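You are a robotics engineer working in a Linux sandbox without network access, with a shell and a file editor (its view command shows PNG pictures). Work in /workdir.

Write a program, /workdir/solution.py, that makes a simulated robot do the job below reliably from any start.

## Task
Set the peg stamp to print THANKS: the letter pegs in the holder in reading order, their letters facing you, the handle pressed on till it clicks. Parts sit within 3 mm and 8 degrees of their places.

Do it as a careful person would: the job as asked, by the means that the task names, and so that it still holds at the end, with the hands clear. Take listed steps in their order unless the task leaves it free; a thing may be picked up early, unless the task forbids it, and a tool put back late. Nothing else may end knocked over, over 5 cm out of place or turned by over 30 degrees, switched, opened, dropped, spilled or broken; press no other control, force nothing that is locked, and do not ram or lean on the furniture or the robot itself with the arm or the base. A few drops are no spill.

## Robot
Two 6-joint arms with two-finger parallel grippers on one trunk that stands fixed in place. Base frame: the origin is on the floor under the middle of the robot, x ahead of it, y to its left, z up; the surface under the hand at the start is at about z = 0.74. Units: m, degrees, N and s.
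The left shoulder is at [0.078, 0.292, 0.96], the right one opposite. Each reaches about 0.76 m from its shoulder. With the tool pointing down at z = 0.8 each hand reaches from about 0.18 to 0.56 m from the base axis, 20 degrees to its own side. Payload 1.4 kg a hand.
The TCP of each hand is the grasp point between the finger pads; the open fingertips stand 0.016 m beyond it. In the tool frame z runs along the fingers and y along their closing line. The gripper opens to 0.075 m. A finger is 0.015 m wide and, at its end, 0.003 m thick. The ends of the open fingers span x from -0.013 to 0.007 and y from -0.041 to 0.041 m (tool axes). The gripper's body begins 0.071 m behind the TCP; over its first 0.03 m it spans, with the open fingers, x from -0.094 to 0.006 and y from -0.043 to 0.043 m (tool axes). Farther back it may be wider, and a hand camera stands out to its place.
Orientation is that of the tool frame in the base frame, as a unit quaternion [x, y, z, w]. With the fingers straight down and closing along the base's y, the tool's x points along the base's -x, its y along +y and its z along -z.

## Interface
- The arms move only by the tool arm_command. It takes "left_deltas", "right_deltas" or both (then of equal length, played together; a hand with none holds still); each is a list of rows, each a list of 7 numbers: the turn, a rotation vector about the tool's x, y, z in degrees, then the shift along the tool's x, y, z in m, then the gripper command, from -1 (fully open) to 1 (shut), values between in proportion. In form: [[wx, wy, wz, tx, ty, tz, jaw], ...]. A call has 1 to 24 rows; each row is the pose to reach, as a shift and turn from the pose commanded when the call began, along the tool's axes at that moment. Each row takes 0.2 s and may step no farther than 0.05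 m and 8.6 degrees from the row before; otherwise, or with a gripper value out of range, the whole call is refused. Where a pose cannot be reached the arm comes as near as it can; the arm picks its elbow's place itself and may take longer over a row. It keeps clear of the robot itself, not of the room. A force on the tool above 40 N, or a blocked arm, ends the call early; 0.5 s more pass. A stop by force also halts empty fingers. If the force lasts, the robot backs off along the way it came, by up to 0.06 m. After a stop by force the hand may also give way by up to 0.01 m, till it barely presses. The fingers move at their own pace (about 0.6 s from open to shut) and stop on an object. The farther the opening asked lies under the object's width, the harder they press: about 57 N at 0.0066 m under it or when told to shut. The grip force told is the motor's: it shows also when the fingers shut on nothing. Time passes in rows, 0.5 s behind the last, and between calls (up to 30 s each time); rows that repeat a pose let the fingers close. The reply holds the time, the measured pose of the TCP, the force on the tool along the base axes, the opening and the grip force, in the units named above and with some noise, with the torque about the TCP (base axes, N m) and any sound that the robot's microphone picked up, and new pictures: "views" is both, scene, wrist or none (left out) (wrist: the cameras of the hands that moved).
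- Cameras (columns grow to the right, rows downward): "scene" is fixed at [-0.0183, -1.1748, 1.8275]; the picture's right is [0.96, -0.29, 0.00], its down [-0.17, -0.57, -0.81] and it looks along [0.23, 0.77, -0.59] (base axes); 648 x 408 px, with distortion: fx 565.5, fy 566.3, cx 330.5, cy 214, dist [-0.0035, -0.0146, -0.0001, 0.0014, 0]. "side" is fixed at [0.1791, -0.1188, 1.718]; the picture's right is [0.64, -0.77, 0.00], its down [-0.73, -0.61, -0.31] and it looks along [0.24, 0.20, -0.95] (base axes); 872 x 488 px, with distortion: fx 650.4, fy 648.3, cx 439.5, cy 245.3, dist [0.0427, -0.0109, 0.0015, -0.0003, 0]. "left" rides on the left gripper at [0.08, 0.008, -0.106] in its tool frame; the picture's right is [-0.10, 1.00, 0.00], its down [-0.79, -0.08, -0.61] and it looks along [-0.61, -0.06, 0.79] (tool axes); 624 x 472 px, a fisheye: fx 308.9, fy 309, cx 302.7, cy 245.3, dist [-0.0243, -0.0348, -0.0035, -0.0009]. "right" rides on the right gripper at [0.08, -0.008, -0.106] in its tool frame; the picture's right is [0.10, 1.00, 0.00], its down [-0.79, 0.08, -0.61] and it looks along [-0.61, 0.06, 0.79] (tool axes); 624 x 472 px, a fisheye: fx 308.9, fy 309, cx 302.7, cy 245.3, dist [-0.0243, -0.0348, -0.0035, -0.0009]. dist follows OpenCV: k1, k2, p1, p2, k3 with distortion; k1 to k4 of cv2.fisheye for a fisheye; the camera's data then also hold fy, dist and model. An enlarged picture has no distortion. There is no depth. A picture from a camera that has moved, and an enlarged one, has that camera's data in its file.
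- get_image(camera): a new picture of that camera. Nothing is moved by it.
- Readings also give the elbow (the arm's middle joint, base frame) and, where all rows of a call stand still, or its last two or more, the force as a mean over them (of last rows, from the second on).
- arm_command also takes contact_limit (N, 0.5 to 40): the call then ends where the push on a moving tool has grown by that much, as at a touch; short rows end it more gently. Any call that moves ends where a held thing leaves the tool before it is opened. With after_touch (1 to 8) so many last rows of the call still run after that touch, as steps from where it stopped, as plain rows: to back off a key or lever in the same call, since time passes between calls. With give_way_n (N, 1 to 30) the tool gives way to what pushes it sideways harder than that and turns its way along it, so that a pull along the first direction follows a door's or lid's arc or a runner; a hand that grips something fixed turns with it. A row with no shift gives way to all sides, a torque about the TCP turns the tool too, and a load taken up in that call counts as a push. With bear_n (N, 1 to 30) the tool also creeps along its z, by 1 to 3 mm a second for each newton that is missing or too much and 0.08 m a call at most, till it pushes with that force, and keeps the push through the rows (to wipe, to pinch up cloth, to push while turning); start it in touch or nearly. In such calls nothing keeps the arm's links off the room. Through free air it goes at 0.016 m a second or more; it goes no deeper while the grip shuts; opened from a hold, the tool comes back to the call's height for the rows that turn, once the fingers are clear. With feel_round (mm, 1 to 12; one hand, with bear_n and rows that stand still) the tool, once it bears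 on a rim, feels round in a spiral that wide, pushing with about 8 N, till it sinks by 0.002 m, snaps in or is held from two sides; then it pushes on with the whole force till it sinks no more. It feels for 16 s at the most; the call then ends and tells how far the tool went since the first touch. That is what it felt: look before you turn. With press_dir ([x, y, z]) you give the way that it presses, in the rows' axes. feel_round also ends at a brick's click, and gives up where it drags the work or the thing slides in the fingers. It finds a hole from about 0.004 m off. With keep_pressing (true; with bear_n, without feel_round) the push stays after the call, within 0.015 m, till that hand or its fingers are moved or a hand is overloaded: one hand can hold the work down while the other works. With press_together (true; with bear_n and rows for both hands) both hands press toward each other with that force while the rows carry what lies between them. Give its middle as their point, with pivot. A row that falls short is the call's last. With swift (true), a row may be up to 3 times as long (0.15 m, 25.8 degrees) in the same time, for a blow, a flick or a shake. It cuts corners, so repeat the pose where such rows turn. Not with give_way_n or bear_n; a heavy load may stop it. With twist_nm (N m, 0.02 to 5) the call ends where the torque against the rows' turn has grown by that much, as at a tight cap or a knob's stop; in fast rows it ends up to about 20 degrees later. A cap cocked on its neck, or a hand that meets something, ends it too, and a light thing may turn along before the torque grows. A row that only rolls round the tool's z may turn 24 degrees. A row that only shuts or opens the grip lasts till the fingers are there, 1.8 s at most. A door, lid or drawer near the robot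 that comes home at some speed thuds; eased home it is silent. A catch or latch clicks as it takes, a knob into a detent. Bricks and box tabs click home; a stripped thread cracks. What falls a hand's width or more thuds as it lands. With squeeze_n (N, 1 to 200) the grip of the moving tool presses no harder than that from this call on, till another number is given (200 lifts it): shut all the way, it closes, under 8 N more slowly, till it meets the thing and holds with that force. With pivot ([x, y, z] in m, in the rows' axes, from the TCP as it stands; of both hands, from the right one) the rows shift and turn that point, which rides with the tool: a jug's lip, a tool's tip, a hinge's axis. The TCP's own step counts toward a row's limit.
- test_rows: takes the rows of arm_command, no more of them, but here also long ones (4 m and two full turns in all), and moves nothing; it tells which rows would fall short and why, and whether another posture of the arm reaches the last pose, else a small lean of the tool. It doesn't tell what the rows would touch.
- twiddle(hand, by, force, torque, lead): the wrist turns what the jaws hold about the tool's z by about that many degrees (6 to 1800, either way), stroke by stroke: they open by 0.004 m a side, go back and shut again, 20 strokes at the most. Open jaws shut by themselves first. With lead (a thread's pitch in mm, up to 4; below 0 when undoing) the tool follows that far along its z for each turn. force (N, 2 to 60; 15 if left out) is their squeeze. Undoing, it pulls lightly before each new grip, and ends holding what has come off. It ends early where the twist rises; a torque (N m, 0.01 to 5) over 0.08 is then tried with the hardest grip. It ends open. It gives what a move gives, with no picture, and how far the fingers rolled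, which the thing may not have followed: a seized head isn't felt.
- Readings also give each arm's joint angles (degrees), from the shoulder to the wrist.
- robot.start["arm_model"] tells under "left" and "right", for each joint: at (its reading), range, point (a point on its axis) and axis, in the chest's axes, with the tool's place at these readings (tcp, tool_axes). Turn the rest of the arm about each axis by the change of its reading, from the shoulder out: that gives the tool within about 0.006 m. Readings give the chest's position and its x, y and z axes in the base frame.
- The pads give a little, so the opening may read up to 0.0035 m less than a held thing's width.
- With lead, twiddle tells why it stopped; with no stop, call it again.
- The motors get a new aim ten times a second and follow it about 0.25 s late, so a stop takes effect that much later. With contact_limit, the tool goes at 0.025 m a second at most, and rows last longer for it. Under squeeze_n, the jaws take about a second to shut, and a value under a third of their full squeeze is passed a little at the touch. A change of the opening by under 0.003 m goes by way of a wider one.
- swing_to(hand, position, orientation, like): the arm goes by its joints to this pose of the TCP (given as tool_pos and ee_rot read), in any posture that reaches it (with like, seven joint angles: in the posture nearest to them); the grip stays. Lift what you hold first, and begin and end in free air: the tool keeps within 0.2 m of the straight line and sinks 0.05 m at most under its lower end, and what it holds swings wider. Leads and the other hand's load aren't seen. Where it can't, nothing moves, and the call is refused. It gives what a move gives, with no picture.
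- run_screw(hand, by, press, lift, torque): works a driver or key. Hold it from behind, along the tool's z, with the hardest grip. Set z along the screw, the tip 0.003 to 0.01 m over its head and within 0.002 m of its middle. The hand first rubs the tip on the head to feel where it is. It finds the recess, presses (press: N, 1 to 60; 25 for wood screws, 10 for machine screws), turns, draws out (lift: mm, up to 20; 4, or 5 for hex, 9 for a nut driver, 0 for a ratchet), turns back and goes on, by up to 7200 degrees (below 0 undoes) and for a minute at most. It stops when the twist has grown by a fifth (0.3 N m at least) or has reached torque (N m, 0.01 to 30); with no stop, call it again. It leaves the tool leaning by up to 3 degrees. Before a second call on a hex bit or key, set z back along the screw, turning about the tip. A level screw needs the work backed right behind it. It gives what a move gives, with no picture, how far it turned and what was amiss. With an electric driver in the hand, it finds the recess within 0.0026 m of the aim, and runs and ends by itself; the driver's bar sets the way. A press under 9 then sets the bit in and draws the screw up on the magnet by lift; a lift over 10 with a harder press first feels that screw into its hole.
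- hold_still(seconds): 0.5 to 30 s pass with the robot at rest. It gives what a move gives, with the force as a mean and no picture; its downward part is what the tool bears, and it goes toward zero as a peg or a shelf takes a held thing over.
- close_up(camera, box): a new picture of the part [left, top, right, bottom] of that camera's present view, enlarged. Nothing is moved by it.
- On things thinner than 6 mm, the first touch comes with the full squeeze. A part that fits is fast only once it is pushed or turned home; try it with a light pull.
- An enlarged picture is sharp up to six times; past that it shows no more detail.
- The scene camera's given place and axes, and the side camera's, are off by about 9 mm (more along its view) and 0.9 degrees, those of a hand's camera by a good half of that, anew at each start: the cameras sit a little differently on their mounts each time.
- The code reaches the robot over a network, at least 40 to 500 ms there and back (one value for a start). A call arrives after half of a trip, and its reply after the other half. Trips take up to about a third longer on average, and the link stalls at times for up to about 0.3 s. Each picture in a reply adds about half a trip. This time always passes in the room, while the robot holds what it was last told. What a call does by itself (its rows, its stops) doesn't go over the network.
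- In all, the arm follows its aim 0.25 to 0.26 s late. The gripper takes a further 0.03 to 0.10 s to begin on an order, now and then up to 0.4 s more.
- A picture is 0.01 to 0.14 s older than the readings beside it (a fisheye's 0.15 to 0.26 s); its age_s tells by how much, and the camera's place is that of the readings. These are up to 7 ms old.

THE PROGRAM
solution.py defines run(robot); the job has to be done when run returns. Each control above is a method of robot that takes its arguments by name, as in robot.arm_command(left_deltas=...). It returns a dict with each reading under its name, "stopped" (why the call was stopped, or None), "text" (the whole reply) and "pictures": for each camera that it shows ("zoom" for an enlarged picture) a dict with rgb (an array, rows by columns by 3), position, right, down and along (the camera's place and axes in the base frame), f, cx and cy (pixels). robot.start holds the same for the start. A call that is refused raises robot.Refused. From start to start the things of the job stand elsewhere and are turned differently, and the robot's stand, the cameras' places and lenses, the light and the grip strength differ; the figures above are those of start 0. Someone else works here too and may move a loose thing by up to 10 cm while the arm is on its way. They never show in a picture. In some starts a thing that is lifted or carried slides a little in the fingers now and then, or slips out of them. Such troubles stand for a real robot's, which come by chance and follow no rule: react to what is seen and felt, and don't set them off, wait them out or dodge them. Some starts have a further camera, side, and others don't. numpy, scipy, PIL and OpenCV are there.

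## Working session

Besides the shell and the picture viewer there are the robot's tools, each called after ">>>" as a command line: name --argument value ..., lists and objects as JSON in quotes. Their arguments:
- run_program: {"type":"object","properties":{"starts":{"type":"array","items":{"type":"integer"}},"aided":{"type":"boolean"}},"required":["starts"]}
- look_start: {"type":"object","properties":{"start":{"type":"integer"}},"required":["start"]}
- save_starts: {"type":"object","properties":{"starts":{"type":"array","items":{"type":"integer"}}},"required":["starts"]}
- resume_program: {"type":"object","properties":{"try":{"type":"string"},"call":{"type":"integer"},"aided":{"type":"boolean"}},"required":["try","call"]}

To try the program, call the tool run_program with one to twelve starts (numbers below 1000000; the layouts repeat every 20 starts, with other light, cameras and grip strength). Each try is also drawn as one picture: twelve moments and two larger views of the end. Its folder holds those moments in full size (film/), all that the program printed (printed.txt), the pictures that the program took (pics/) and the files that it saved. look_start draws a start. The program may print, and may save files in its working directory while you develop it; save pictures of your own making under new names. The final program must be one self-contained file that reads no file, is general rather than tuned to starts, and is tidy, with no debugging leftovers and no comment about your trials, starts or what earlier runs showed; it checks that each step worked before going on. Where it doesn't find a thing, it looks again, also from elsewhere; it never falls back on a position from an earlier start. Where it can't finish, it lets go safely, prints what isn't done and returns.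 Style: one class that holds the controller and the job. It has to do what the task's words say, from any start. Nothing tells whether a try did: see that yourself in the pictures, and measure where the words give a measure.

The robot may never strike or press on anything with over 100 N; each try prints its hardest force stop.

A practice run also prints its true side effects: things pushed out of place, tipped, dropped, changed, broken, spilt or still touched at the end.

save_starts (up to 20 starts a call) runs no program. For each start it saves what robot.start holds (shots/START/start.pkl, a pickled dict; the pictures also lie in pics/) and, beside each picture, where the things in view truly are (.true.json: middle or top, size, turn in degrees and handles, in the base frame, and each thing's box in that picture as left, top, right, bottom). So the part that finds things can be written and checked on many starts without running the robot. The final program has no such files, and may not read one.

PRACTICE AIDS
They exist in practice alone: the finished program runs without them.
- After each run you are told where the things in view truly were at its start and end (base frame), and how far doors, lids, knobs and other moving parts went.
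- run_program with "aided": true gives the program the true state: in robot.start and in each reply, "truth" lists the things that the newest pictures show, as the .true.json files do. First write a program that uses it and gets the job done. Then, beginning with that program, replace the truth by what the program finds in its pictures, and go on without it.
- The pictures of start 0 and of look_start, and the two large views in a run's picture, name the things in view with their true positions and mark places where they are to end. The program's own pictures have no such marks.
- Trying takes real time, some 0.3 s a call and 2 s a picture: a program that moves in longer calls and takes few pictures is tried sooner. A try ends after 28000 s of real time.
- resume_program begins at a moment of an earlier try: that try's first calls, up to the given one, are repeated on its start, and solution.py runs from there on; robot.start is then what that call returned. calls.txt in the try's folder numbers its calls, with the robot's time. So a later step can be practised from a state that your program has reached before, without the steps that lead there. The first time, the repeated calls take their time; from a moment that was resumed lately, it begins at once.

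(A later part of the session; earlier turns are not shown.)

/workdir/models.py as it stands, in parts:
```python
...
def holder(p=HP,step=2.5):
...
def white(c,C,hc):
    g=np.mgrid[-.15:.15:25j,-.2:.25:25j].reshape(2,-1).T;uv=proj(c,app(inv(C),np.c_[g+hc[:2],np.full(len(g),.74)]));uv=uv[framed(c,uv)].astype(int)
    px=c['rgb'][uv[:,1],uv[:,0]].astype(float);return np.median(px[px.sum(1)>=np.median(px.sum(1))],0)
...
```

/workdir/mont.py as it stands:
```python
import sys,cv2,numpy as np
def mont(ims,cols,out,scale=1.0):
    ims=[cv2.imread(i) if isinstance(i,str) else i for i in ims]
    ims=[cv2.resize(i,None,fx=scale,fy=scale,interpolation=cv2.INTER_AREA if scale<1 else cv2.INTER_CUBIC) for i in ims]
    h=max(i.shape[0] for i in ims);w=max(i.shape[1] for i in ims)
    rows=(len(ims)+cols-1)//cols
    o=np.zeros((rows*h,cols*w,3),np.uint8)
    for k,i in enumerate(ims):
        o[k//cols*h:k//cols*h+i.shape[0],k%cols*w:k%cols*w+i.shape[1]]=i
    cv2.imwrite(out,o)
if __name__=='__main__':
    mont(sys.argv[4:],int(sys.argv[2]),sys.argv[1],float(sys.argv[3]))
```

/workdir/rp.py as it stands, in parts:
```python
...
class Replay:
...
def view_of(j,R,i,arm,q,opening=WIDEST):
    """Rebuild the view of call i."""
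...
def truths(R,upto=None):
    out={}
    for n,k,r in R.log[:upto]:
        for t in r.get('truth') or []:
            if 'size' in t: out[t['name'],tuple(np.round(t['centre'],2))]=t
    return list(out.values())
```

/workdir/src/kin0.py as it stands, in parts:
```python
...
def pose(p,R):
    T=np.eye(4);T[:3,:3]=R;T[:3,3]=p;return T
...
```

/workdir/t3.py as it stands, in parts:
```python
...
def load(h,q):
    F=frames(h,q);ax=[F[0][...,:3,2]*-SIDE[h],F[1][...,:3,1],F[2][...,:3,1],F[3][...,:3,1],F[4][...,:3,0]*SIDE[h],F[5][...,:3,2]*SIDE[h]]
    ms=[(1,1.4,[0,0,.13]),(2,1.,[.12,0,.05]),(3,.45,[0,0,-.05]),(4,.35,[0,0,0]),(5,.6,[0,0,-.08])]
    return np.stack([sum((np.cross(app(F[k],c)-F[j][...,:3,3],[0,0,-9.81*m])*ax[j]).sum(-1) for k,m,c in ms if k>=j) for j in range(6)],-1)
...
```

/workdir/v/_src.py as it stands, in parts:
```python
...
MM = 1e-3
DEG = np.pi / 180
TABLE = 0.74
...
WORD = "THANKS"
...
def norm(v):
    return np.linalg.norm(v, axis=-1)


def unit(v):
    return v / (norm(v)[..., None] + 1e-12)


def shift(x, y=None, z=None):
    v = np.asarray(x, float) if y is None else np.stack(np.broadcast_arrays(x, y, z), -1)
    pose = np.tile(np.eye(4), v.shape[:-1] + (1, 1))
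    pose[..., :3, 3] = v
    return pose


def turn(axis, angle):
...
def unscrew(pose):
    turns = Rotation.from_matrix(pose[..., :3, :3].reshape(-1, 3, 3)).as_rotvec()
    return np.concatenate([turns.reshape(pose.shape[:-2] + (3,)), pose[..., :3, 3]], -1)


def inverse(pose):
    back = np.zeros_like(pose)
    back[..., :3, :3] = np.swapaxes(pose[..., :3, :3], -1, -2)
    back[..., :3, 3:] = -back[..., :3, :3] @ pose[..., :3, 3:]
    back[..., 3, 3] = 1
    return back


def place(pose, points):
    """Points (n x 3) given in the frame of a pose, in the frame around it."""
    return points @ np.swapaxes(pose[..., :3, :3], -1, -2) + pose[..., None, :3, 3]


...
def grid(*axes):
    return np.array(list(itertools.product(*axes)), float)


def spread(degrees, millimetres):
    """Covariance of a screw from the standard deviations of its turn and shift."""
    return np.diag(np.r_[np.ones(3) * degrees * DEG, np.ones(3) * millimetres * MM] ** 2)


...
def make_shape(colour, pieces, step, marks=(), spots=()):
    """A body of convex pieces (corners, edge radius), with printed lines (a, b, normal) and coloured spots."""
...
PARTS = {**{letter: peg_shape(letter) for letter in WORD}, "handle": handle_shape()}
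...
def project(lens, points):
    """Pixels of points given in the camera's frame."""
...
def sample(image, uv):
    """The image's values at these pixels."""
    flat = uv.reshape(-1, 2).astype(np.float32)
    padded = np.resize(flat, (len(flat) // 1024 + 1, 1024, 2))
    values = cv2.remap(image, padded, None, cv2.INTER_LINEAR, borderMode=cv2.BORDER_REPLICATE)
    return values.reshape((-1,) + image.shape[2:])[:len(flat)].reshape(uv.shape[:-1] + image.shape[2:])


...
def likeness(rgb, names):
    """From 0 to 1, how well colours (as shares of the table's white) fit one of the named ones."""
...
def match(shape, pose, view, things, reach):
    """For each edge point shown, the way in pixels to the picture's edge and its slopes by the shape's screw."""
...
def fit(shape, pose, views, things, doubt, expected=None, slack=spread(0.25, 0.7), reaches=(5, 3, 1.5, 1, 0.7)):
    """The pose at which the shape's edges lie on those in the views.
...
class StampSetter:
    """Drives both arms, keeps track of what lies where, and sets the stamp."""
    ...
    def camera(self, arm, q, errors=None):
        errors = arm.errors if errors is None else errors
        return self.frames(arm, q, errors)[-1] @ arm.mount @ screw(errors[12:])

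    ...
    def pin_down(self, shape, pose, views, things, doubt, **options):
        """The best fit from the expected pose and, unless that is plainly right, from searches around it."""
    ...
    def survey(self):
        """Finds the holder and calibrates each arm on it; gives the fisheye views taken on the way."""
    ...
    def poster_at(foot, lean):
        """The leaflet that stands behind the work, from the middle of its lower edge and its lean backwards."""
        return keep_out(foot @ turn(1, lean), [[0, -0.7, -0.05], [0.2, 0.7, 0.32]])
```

View /workdir/v/a.png

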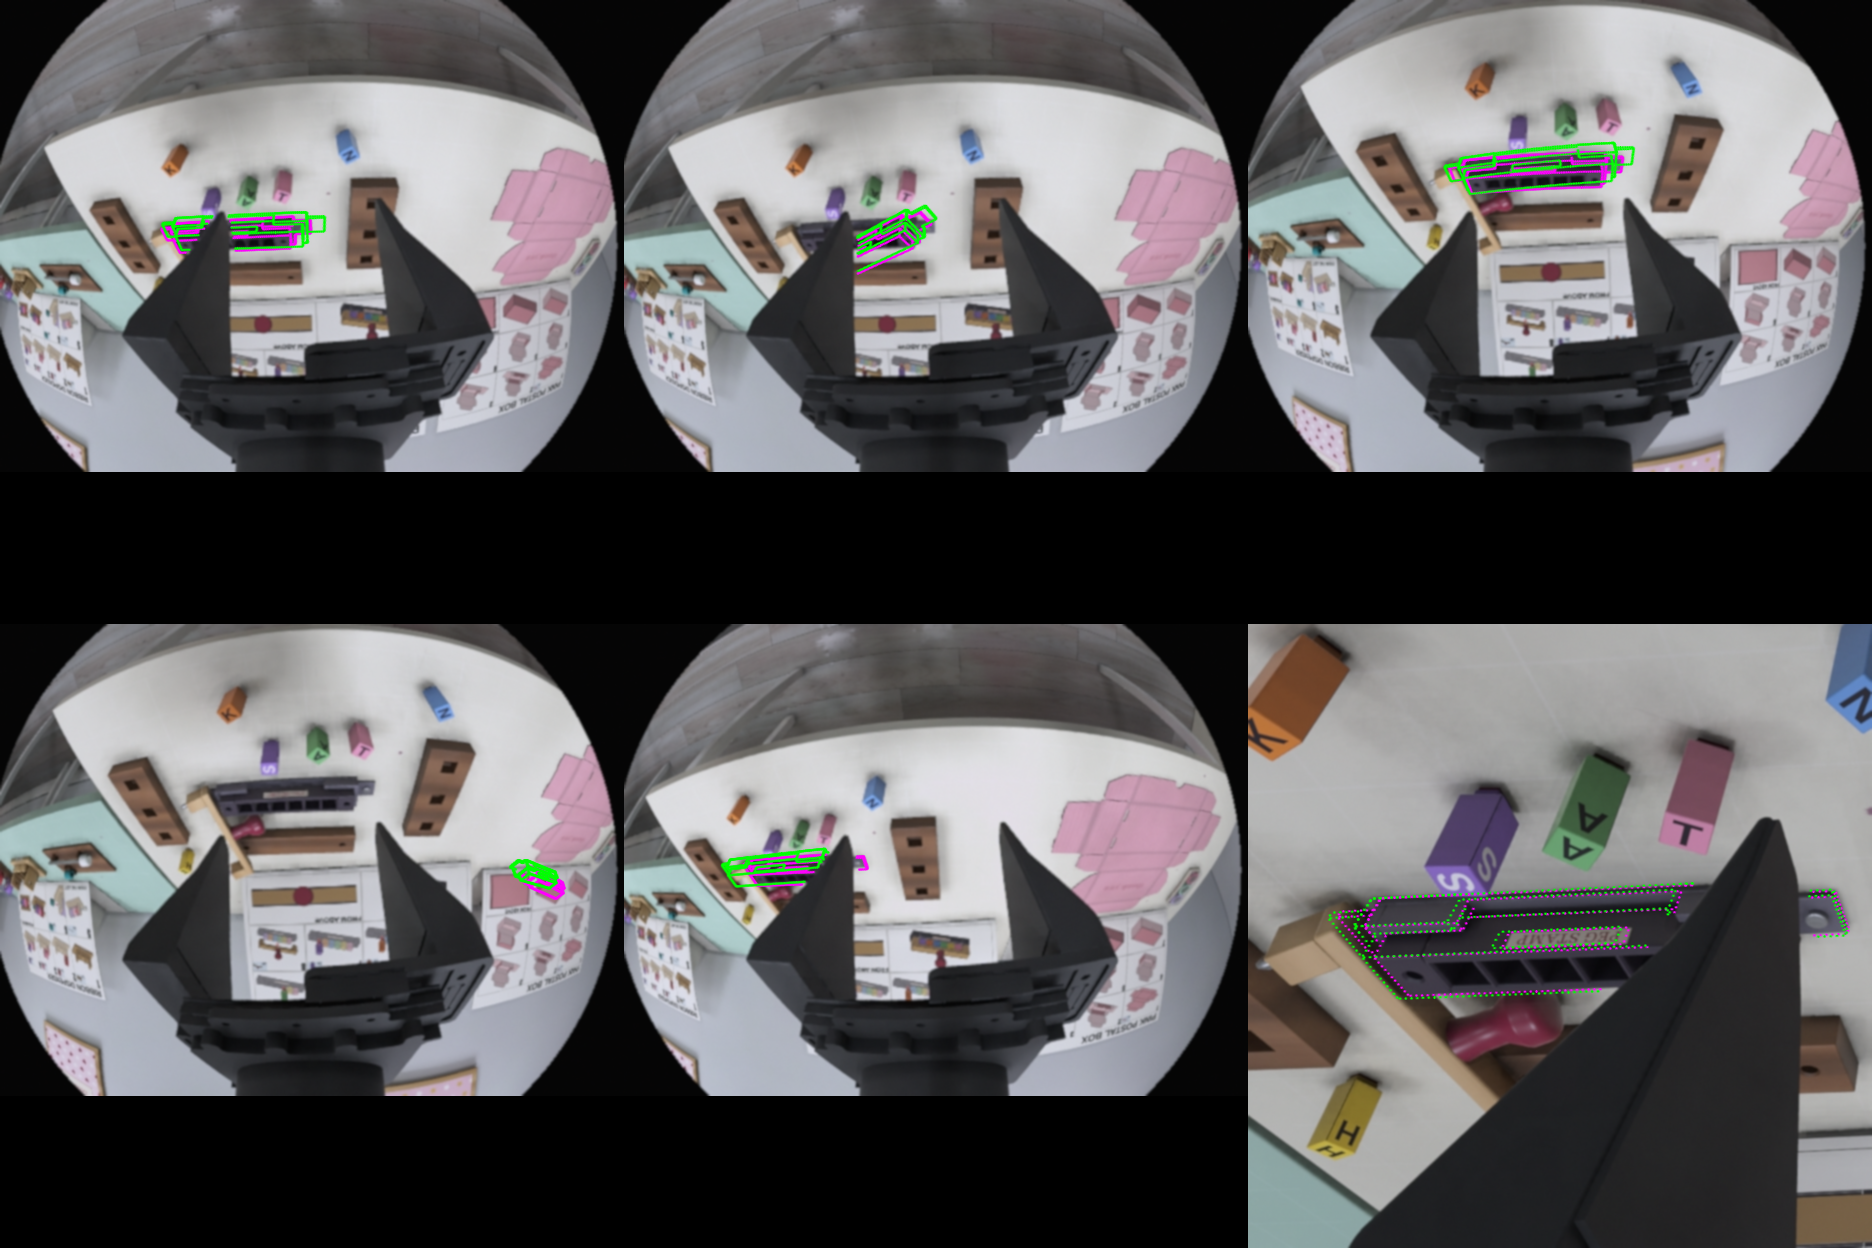

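```bash
cd /workdir; cat > cache.py <<'E'
exec(open('rp.py').read())
for d in sys.argv[1:]:
    R=Replay(d);j=StampSetter(R);V=[];_look=j.look
    def look(arm,points=None):
        v=_look(arm,points);V.append((R.i,arm.name,v.q,points is not None));return v
    j.look=look
    try: j.survey()
    except (Done,Trouble) as e: print(d,e);continue
    ht=[t for t in truths(R) if t['name']=='peg holder'][0]['centre']
    print(d,(j.holder.pose[:3,3]-ht)[:2]*1e3,'%.2f'%(unscrew(j.holder.pose)[2]/DEG))
    for a in j.arms:
        q,seen,w=map(np.array,zip(*a.sightings));m=unscrew(inverse(j.camera(a,q)@seen)@j.holder.pose);print('   ',np.abs(m).max(0)/([DEG]*3+[MM]*3),a.errors[:6]/DEG,a.errors[15:]/MM,a.white.round(),len(a.finger_sightings))
    pickle.dump(dict(V=V,holder=j.holder.pose,arms=[(a.errors,a.white,a.sightings,a.finger_sightings) for a in j.arms],end=R.i),open(d+'/cal.pkl','wb'))
E
(python cache.py runs/010_start{0,2,3,4} > v/c1.txt &  python cache.py runs/010_start{7,10,13,19,14} > v/c2.txt; wait); cat v/c1.txt v/c2.txt
cat >> rp.py <<'E'
def restore(d):
    R=Replay(d);j=StampSetter(R);c=pickle.load(open(d+'/cal.pkl','rb'));j.holder.pose=c['holder'];arms={a.name:a for a in j.arms}
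    for a,(e,w,s,f) in zip(j.arms,c['arms']): a.errors,a.white,a.sightings,a.finger_sightings=e,w,s,f
    views=[view_of(j,R,i,arms[n],q) for i,n,q,z in c['V'] if not z]
    j.poster=j.poster_at(j.holder.pose@shift(.14,0,0),20*DEG)
    return R,j,views,c
E
```

```text
runs/010_start0 [6.39 4.03] 0.53
    [0.86 0.75 0.22 0.62 0.95 1.66] [-0.96 -0.8   0.72 -1.01 -0.64 -2.23] [-0.48  1.47 -6.47] [260. 242. 206.] 8
    [0.61 0.7  0.27 1.54 1.1  1.38] [-0.72 -1.07  0.91 -2.5  -2.81 -2.24] [-3.42 -1.13  1.9 ] [228. 218. 187.] 8
runs/010_start2 [-3.99  8.18] 1.10
    [0.66 1.7  0.36 1.02 1.6  1.34] [ 0.13  0.43  0.32  1.96  3.73 -1.63] [-3.08  2.71  3.14] [224. 205. 179.] 8
    [0.88 0.61 0.4  1.19 1.57 1.22] [ 1.56 -1.41  1.67 -0.81  1.   -1.01] [  1.89 -11.12 -17.58] [255. 233. 207.] 8
runs/010_start3 [ 8.71 -4.5 ] -0.56
    [0.5  0.6  0.21 0.89 1.39 0.93] [ 0.41 -0.48  0.16 -1.7  -0.32 -1.29] [-1.28 -4.39 -1.44] [206. 197. 173.] 8
    [0.76 0.42 0.26 1.37 2.62 1.01] [-1.18 -0.37  0.29 -0.83 -0.9  -0.66] [ 4.45 -2.16 -0.74] [180. 165. 140.] 8
runs/010_start4 [-5.17 -0.43] 0.13
    [0.39 0.66 0.21 0.41 1.03 0.7 ] [-0.1  -0.22  0.28  1.4   0.31  1.45] [3.35 0.47 0.64] [225. 215. 189.] 8
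    [0.62 0.27 0.46 2.09 1.74 1.13] [ 0.21 -0.33  0.25  1.17  0.61 -2.31] [-1.91 -2.45  1.81] [209. 201. 172.] 8
runs/010_start7 [-3.65 -0.49] -0.02
    [0.68 0.74 0.38 1.02 1.07 1.91] [-0.77 -1.06  0.72  0.61 -0.95  3.08] [ 1.55 -3.69 -5.2 ] [242. 224. 195.] 8
    [0.53 0.71 0.5  1.32 1.16 2.4 ] [-0.73 -1.28  0.55  0.99 -1.14  0.31] [-2.74  2.29 -3.92] [237. 221. 197.] 8
runs/010_start10 [-9.61 -5.02] -0.37
    [0.95 1.44 0.22 0.77 1.26 0.81] [-0.19 -0.39  0.58  1.33 -1.56  0.52] [-1.52 -1.18  0.37] [235. 221. 184.] 8
    [1.14 1.24 0.26 0.65 1.2  1.95] [ 0.4  -0.    0.09  2.8   2.83 -2.  ] [  0.69   4.98 -10.33] [251. 237. 200.] 8
runs/010_start13 [4.56 3.37] 0.34
    [0.52 0.65 0.19 1.68 0.97 0.6 ] [-0.16 -1.02  1.   -0.96  1.02  1.13] [-4.29 -3.47  5.76] [199. 194. 167.] 8
    [0.48 0.43 0.24 0.92 1.25 1.89] [-0.04 -0.6   0.12 -1.38 -0.63  0.51] [ 0.06 -0.31 -3.21] [214. 205. 185.] 8
runs/010_start19 [ -3.82 -10.41] -1.50
    [0.62 0.67 0.2  0.93 0.41 0.88] [ 0.87 -0.11 -0.2  -0.1  -0.95  1.52] [-1.74  1.4   6.41] [210. 197. 165.] 8
    [0.7  0.73 0.3  0.93 1.92 2.86] [-1.79 -0.23  0.44  3.12  0.95 -1.16] [-0.   -0.73 -1.78] [247. 218. 179.] 8
runs/010_start14 [-3.2  16.27] 2.09
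    [0.5  0.83 0.3  3.06 1.33 1.43] [-2.87  0.08  0.43  2.8  -1.99 -2.4 ] [ 6.04  1.53 -3.48] [225. 211. 185.] 8
    [0.81 0.86 0.45 1.43 1.09 0.85] [ 1.84 -1.    0.67 -2.06 -0.03  0.88] [-2.63  2.68  4.61] [211. 200. 177.] 14
```

```bash
cd /workdir; cat > t9.py <<'E'
exec(open('rp.py').read())
out=[];faces={l:[] for l in WORD}
for s in (0,2,4,10,14,19):
    d=f'runs/010_start{s}';R,j,views,c=restore(d);arms={a.name:a for a in j.arms};del views
    ht=[t for t in truths(R) if t['name']=='peg holder'][0]['centre'];W=j.holder.pose@shift(-ht[0],-ht[1],-TABLE)
    for i,th,n,q,C,_ in pickle.load(open(d+'/extra.pkl','rb')):
        if 'peg' not in th['name'] or th['tilt']:continue
        v=view_of(j,R,i,arms[n],q);T=W@shift(np.array(th['centre'])+[0,0,.002])@turn(2,(th['yaw']+90)*DEG)
        px=sample(v.image,project(v,place(inverse(v.pose)@T,grid([-.004,0,.004],[-.004,0,.004],[-.01,0,.01]))));l=max(WORD,key=lambda l:likeness(px,l).mean())
        f=j.pin_down(PARTS[l],T,[v],[],spread(3,8),slack=spread(.01,.01));e=f.pose[:3,3]-T[:3,3];ray=unit(T[:3,3]-v.pose[:3,3])
        tab=-e[2]/ray[2];e0=e+ray*tab;dist=norm(T[:3,3]-v.pose[:3,3])
        print(s,n[0],l,'sc %.2f col %.2f'%(f.score,f.coloured),'dist %.0f along %.1f'%(dist*1e3,-tab*1e3),'xy',e0[:2]*1e3,'rot',unscrew(inverse(T)@f.pose)[:3]/DEG,np.array(th['centre'][:2])) if s in(2,4) else 0
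        out.append((-tab/dist,*e0[:2],f.score,dist))
        g=np.linspace(-9,9,73)*MM;eye=(inverse(f.pose)@v.pose)[:3,3]
        top=np.stack(np.broadcast_arrays(-g[:,None],-g[None],.019),-1);side=np.stack(np.broadcast_arrays(-.008,-g[None],.011-g[:,None]),-1)
        ims=[sample(v.image,project(v,place(inverse(v.pose)@f.pose,P))) for P in (top,side)]
        if f.score>.8: faces[l].append((-unit(eye)[0],ims))
o=np.array(out);print(len(o),np.median(o,0),o.std(0),np.sort(o[:,3])[:8])
pickle.dump(faces,open('v/faces.pkl','wb'))
ims=[]
for l in WORD:
    F=sorted(faces[l],key=lambda a:-a[0])[:4];ims+=[np.clip(im[...,::-1]*230,0,255).astype(np.uint8) for _,p in F for im in p]
mont(ims,8,'v/a.png',2)
E
python t9.py
```

```text
2 r H sc 0.91 col 0.74 dist 289 along 2.8 xy [ 2.67 -1.74] rot [-0.73 -2.2   0.44] [ 0.55 -0.34]
2 r H sc 0.87 col 0.92 dist 299 along 1.5 xy [ 2.13 -2.07] rot [ 1.42 -1.33 -0.78] [ 0.55 -0.34]
2 r N sc 0.93 col 0.95 dist 245 along 1.2 xy [ 1.02 -0.73] rot [ 1.6   0.45 -0.09] [ 0.27 -0.13]
2 r N sc 0.96 col 0.96 dist 252 along 2.5 xy [-0.29 -1.09] rot [-0.5   2.41 -0.23] [ 0.27 -0.13]
2 r S sc 0.95 col 0.74 dist 250 along 3.7 xy [ 0.36 -0.2 ] rot [-0.99  1.54 -0.18] [ 0.34 -0.11]
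2 r S sc 0.97 col 0.84 dist 245 along 2.8 xy [ 1.29 -0.12] rot [1.08 0.68 0.18] [ 0.34 -0.11]
2 l K sc 0.96 col 0.85 dist 293 along 5.9 xy [0.07 1.5 ] rot [ 0.35 -1.39  0.57] [ 0.33 -0.  ]
2 l K sc 0.81 col 0.59 dist 246 along 0.8 xy [2.06 1.17] rot [ 0.88  0.97 -1.49] [ 0.33 -0.  ]
2 l T sc 0.96 col 0.93 dist 245 along 3.5 xy [2.27 3.24] rot [-0.6   0.95 -0.32] [0.4  0.18]
2 l T sc 0.89 col 0.88 dist 243 along 3.3 xy [1.58 4.01] rot [ 1.9  -0.39  0.34] [0.4  0.18]
4 r A sc 0.81 col 0.71 dist 247 along 2.2 xy [-1.37 -1.2 ] rot [-0.48 -1.99 -0.45] [ 0.53 -0.17]
4 r A sc 0.93 col 0.94 dist 247 along 2.5 xy [-0.84 -0.54] rot [-1.4   0.41 -0.68] [ 0.53 -0.17]
4 r H sc 0.84 col 0.89 dist 248 along 3.7 xy [0.06 0.55] rot [-0.91  0.06  0.48] [ 0.38 -0.17]
4 r H sc 0.91 col 0.69 dist 247 along 3.2 xy [0.48 0.12] rot [-0.32  1.34  1.36] [ 0.38 -0.17]
4 r K sc 0.88 col 0.53 dist 247 along 2.4 xy [0.84 0.78] rot [-0.47  1.19  1.77] [ 0.39 -0.08]
4 r K sc 0.90 col 0.85 dist 247 along 3.6 xy [0.26 0.47] rot [-1.04 -0.26  0.41] [ 0.39 -0.08]
4 l N sc 0.97 col 0.88 dist 297 along 4.9 xy [-0.57 -0.21] rot [-0.68  1.16 -0.  ] [0.44 0.07]
4 l N sc 0.96 col 0.93 dist 245 along 3.5 xy [0.28 0.68] rot [-0.63 -0.65 -0.29] [0.44 0.07]
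4 l S sc 0.90 col 0.72 dist 244 along 5.2 xy [-0.37  0.53] rot [-0.71 -0.71  0.1 ] [0.59 0.19]
4 l S sc 0.89 col 0.61 dist 305 along 7.1 xy [0.94 2.32] rot [-1.17  0.69  0.04] [0.59 0.19]
4 l T sc 0.97 col 0.89 dist 295 along 7.9 xy [0.41 2.74] rot [ 0.61  0.17 -0.4 ] [0.61 0.32]
4 l T sc 0.97 col 0.90 dist 294 along 4.6 xy [0.1  1.83] rot [-0.02  2.31 -0.43] [0.61 0.32]
70 [0.01 0.   0.   0.91 0.25] [0.01 0.   0.   0.08 0.03] [0.54 0.62 0.72 0.74 0.77 0.77 0.79 0.81]
```

View /workdir/v/a.png

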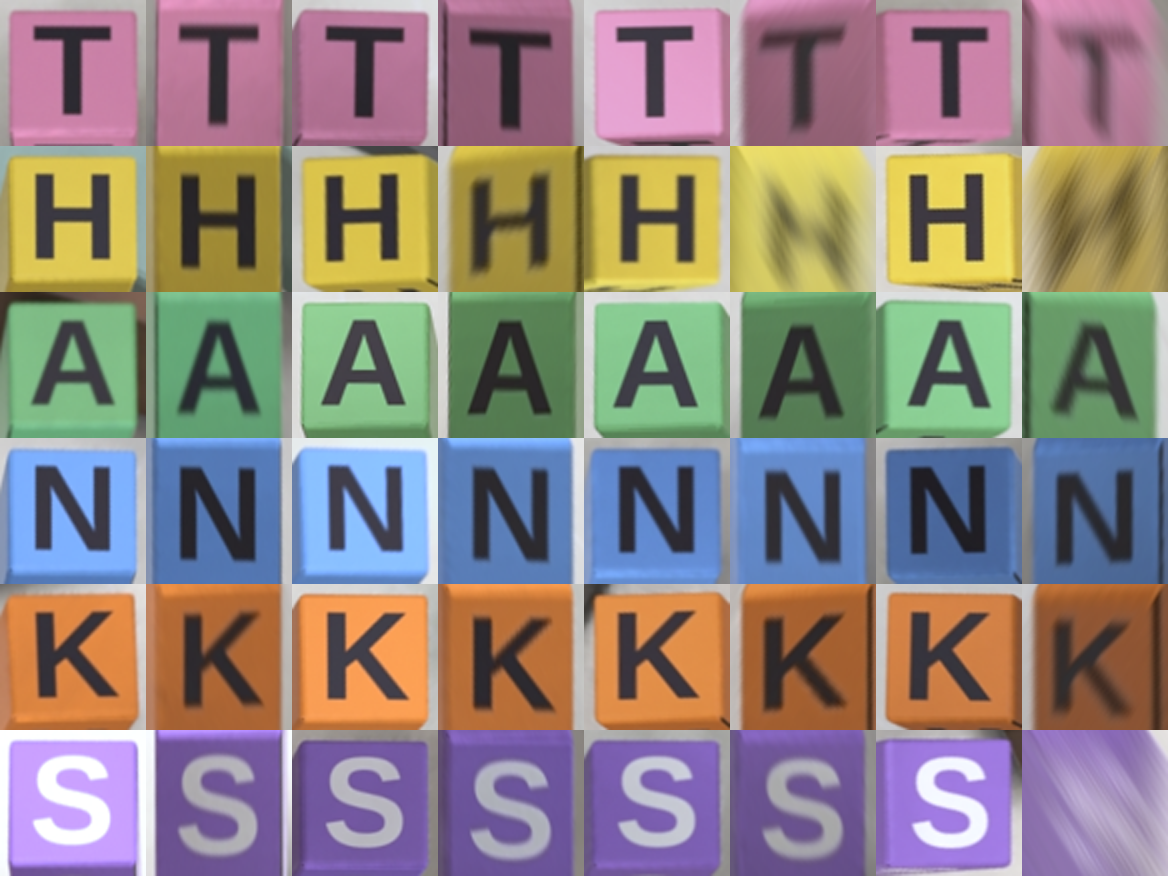

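```bash
cd /workdir; cat > t10.py <<'E'
exec(open('rp.py').read())
D=[]
for s in (0,2,4,10,19):
    d=f'runs/010_start{s}';R,j,views,c=restore(d);arms={a.name:a for a in j.arms};del views
    ht=[t for t in truths(R) if t['name']=='peg holder'][0]['centre'];W=j.holder.pose@shift(-ht[0],-ht[1],-TABLE)
    for i,th,n,q,C,_ in pickle.load(open(d+'/extra.pkl','rb')):
        if 'peg' not in th['name'] or th['tilt']:continue
        v=view_of(j,R,i,arms[n],q);T=W@shift(np.array(th['centre'])+[0,0,.002])@turn(2,(th['yaw']+90)*DEG)
        px=sample(v.image,project(v,place(inverse(v.pose)@T,grid([-.004,0,.004],[-.004,0,.004],[-.01,0,.01]))));l=max(WORD,key=lambda l:likeness(px,l).mean())
        f=j.pin_down(PARTS[l],T,[v],[],spread(3,8),slack=spread(.01,.01))
        if f.score>.85: D.append((v,l,f.pose))
print(len(D))
def test(w,L,r):
    o=[]
    for v,l,T in D:
        S=make_shape(l,[(grid([-w/2,w/2],[-w/2,w/2],[19-L,19]),r)],1.5);f=fit(S,T,[v],[],spread(3,15),slack=spread(.01,.01),reaches=(1.5,1,.7,.5))
        m=match(S,f.pose,v,[],.5*MM);ray=unit(T[:3,3]-v.pose[:3,3]);top=place(f.pose,np.array([[0,0,.019]]))[0];k=m.quality>.15
        tilt=f.pose[:3,2]@unit(ray*[1,1,0])/DEG
        o.append((np.minimum(np.abs(m.way[k]),1.5).mean(),(top[2]-TABLE-.042)/ray[2]*1e3,tilt,f.score))
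    o=np.array(o);print(w,L,r,'res %.3f along %.2f+-%.2f tilt %.2f+-%.2f score %.3f'%(o[:,0].mean(),np.median(o[:,1]),o[:,1].std(),np.median(o[:,2]),o[:,2].std(),o[:,3].mean()))
for w,L,r in [(16,38,.5),(16,38,1),(16,38,1.4),(16,37.5,1),(16,38.5,1),(16,39,1),(15.8,38,.8),(15.8,38,.5),(15.6,38,.5)]: test(w,L,r)
E
python t10.py
```

```text
46
16 38 0.5 res 0.361 along 3.98+-1.76 tilt -1.29+-0.51 score 0.926
16 38 1 res 0.372 along 0.66+-1.81 tilt -1.52+-0.50 score 0.925
16 38 1.4 res 0.393 along -2.71+-2.48 tilt -1.77+-0.66 score 0.923
16 37.5 1 res 0.374 along 0.61+-1.80 tilt -1.01+-0.51 score 0.928
16 38.5 1 res 0.378 along 0.53+-1.87 tilt -1.99+-0.50 score 0.923
16 39 1 res 0.393 along 0.47+-1.91 tilt -2.40+-0.52 score 0.916
15.8 38 0.8 res 0.374 along -1.19+-1.69 tilt -1.78+-0.48 score 0.924
15.8 38 0.5 res 0.369 along 0.97+-1.66 tilt -1.73+-0.53 score 0.925
15.6 38 0.5 res 0.385 along -2.27+-1.63 tilt -2.08+-0.51 score 0.914
```

```bash
cd /workdir; sed -i 's/^for w,L,r in .*/for w,L,r in [(16,37,1),(16,36.5,1),(16,36,1),(16,37,.7),(15.9,36.5,.7),(15.8,36.5,.5)]: test(w,L,r)\nims=[]\nfor v,l,T in D[::8]:\n    S=make_shape(l,[(grid([-8,8],[-8,8],[-17.5,19]),1)],1.5);f=fit(S,T,[v],[],spread(3,15),slack=spread(.01,.01),reaches=(1.5,1,.7,.5));u=project(v,place(inverse(v.pose),T[None,:3,3]))[0].astype(int)*2\n    ims.append(show(v,[(S,f.pose)],2)[max(0,u[1]-300):u[1]+300,max(0,u[0]-300):u[0]+300])\nmont(ims,3,"v\/a.png")/' t10.py; python t10.py
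```

```text
46
16 37 1 res 0.376 along 0.67+-1.71 tilt -0.52+-0.42 score 0.929
16 36.5 1 res 0.382 along 0.82+-1.71 tilt -0.07+-0.58 score 0.925
16 36 1 res 0.389 along 0.76+-1.72 tilt 0.41+-0.88 score 0.921
16 37 0.7 res 0.376 along 2.70+-1.68 tilt -0.41+-0.48 score 0.931
15.9 36.5 0.7 res 0.385 along 1.11+-1.58 tilt -0.19+-0.45 score 0.931
15.8 36.5 0.5 res 0.377 along 1.02+-1.75 tilt -0.34+-0.56 score 0.932
```

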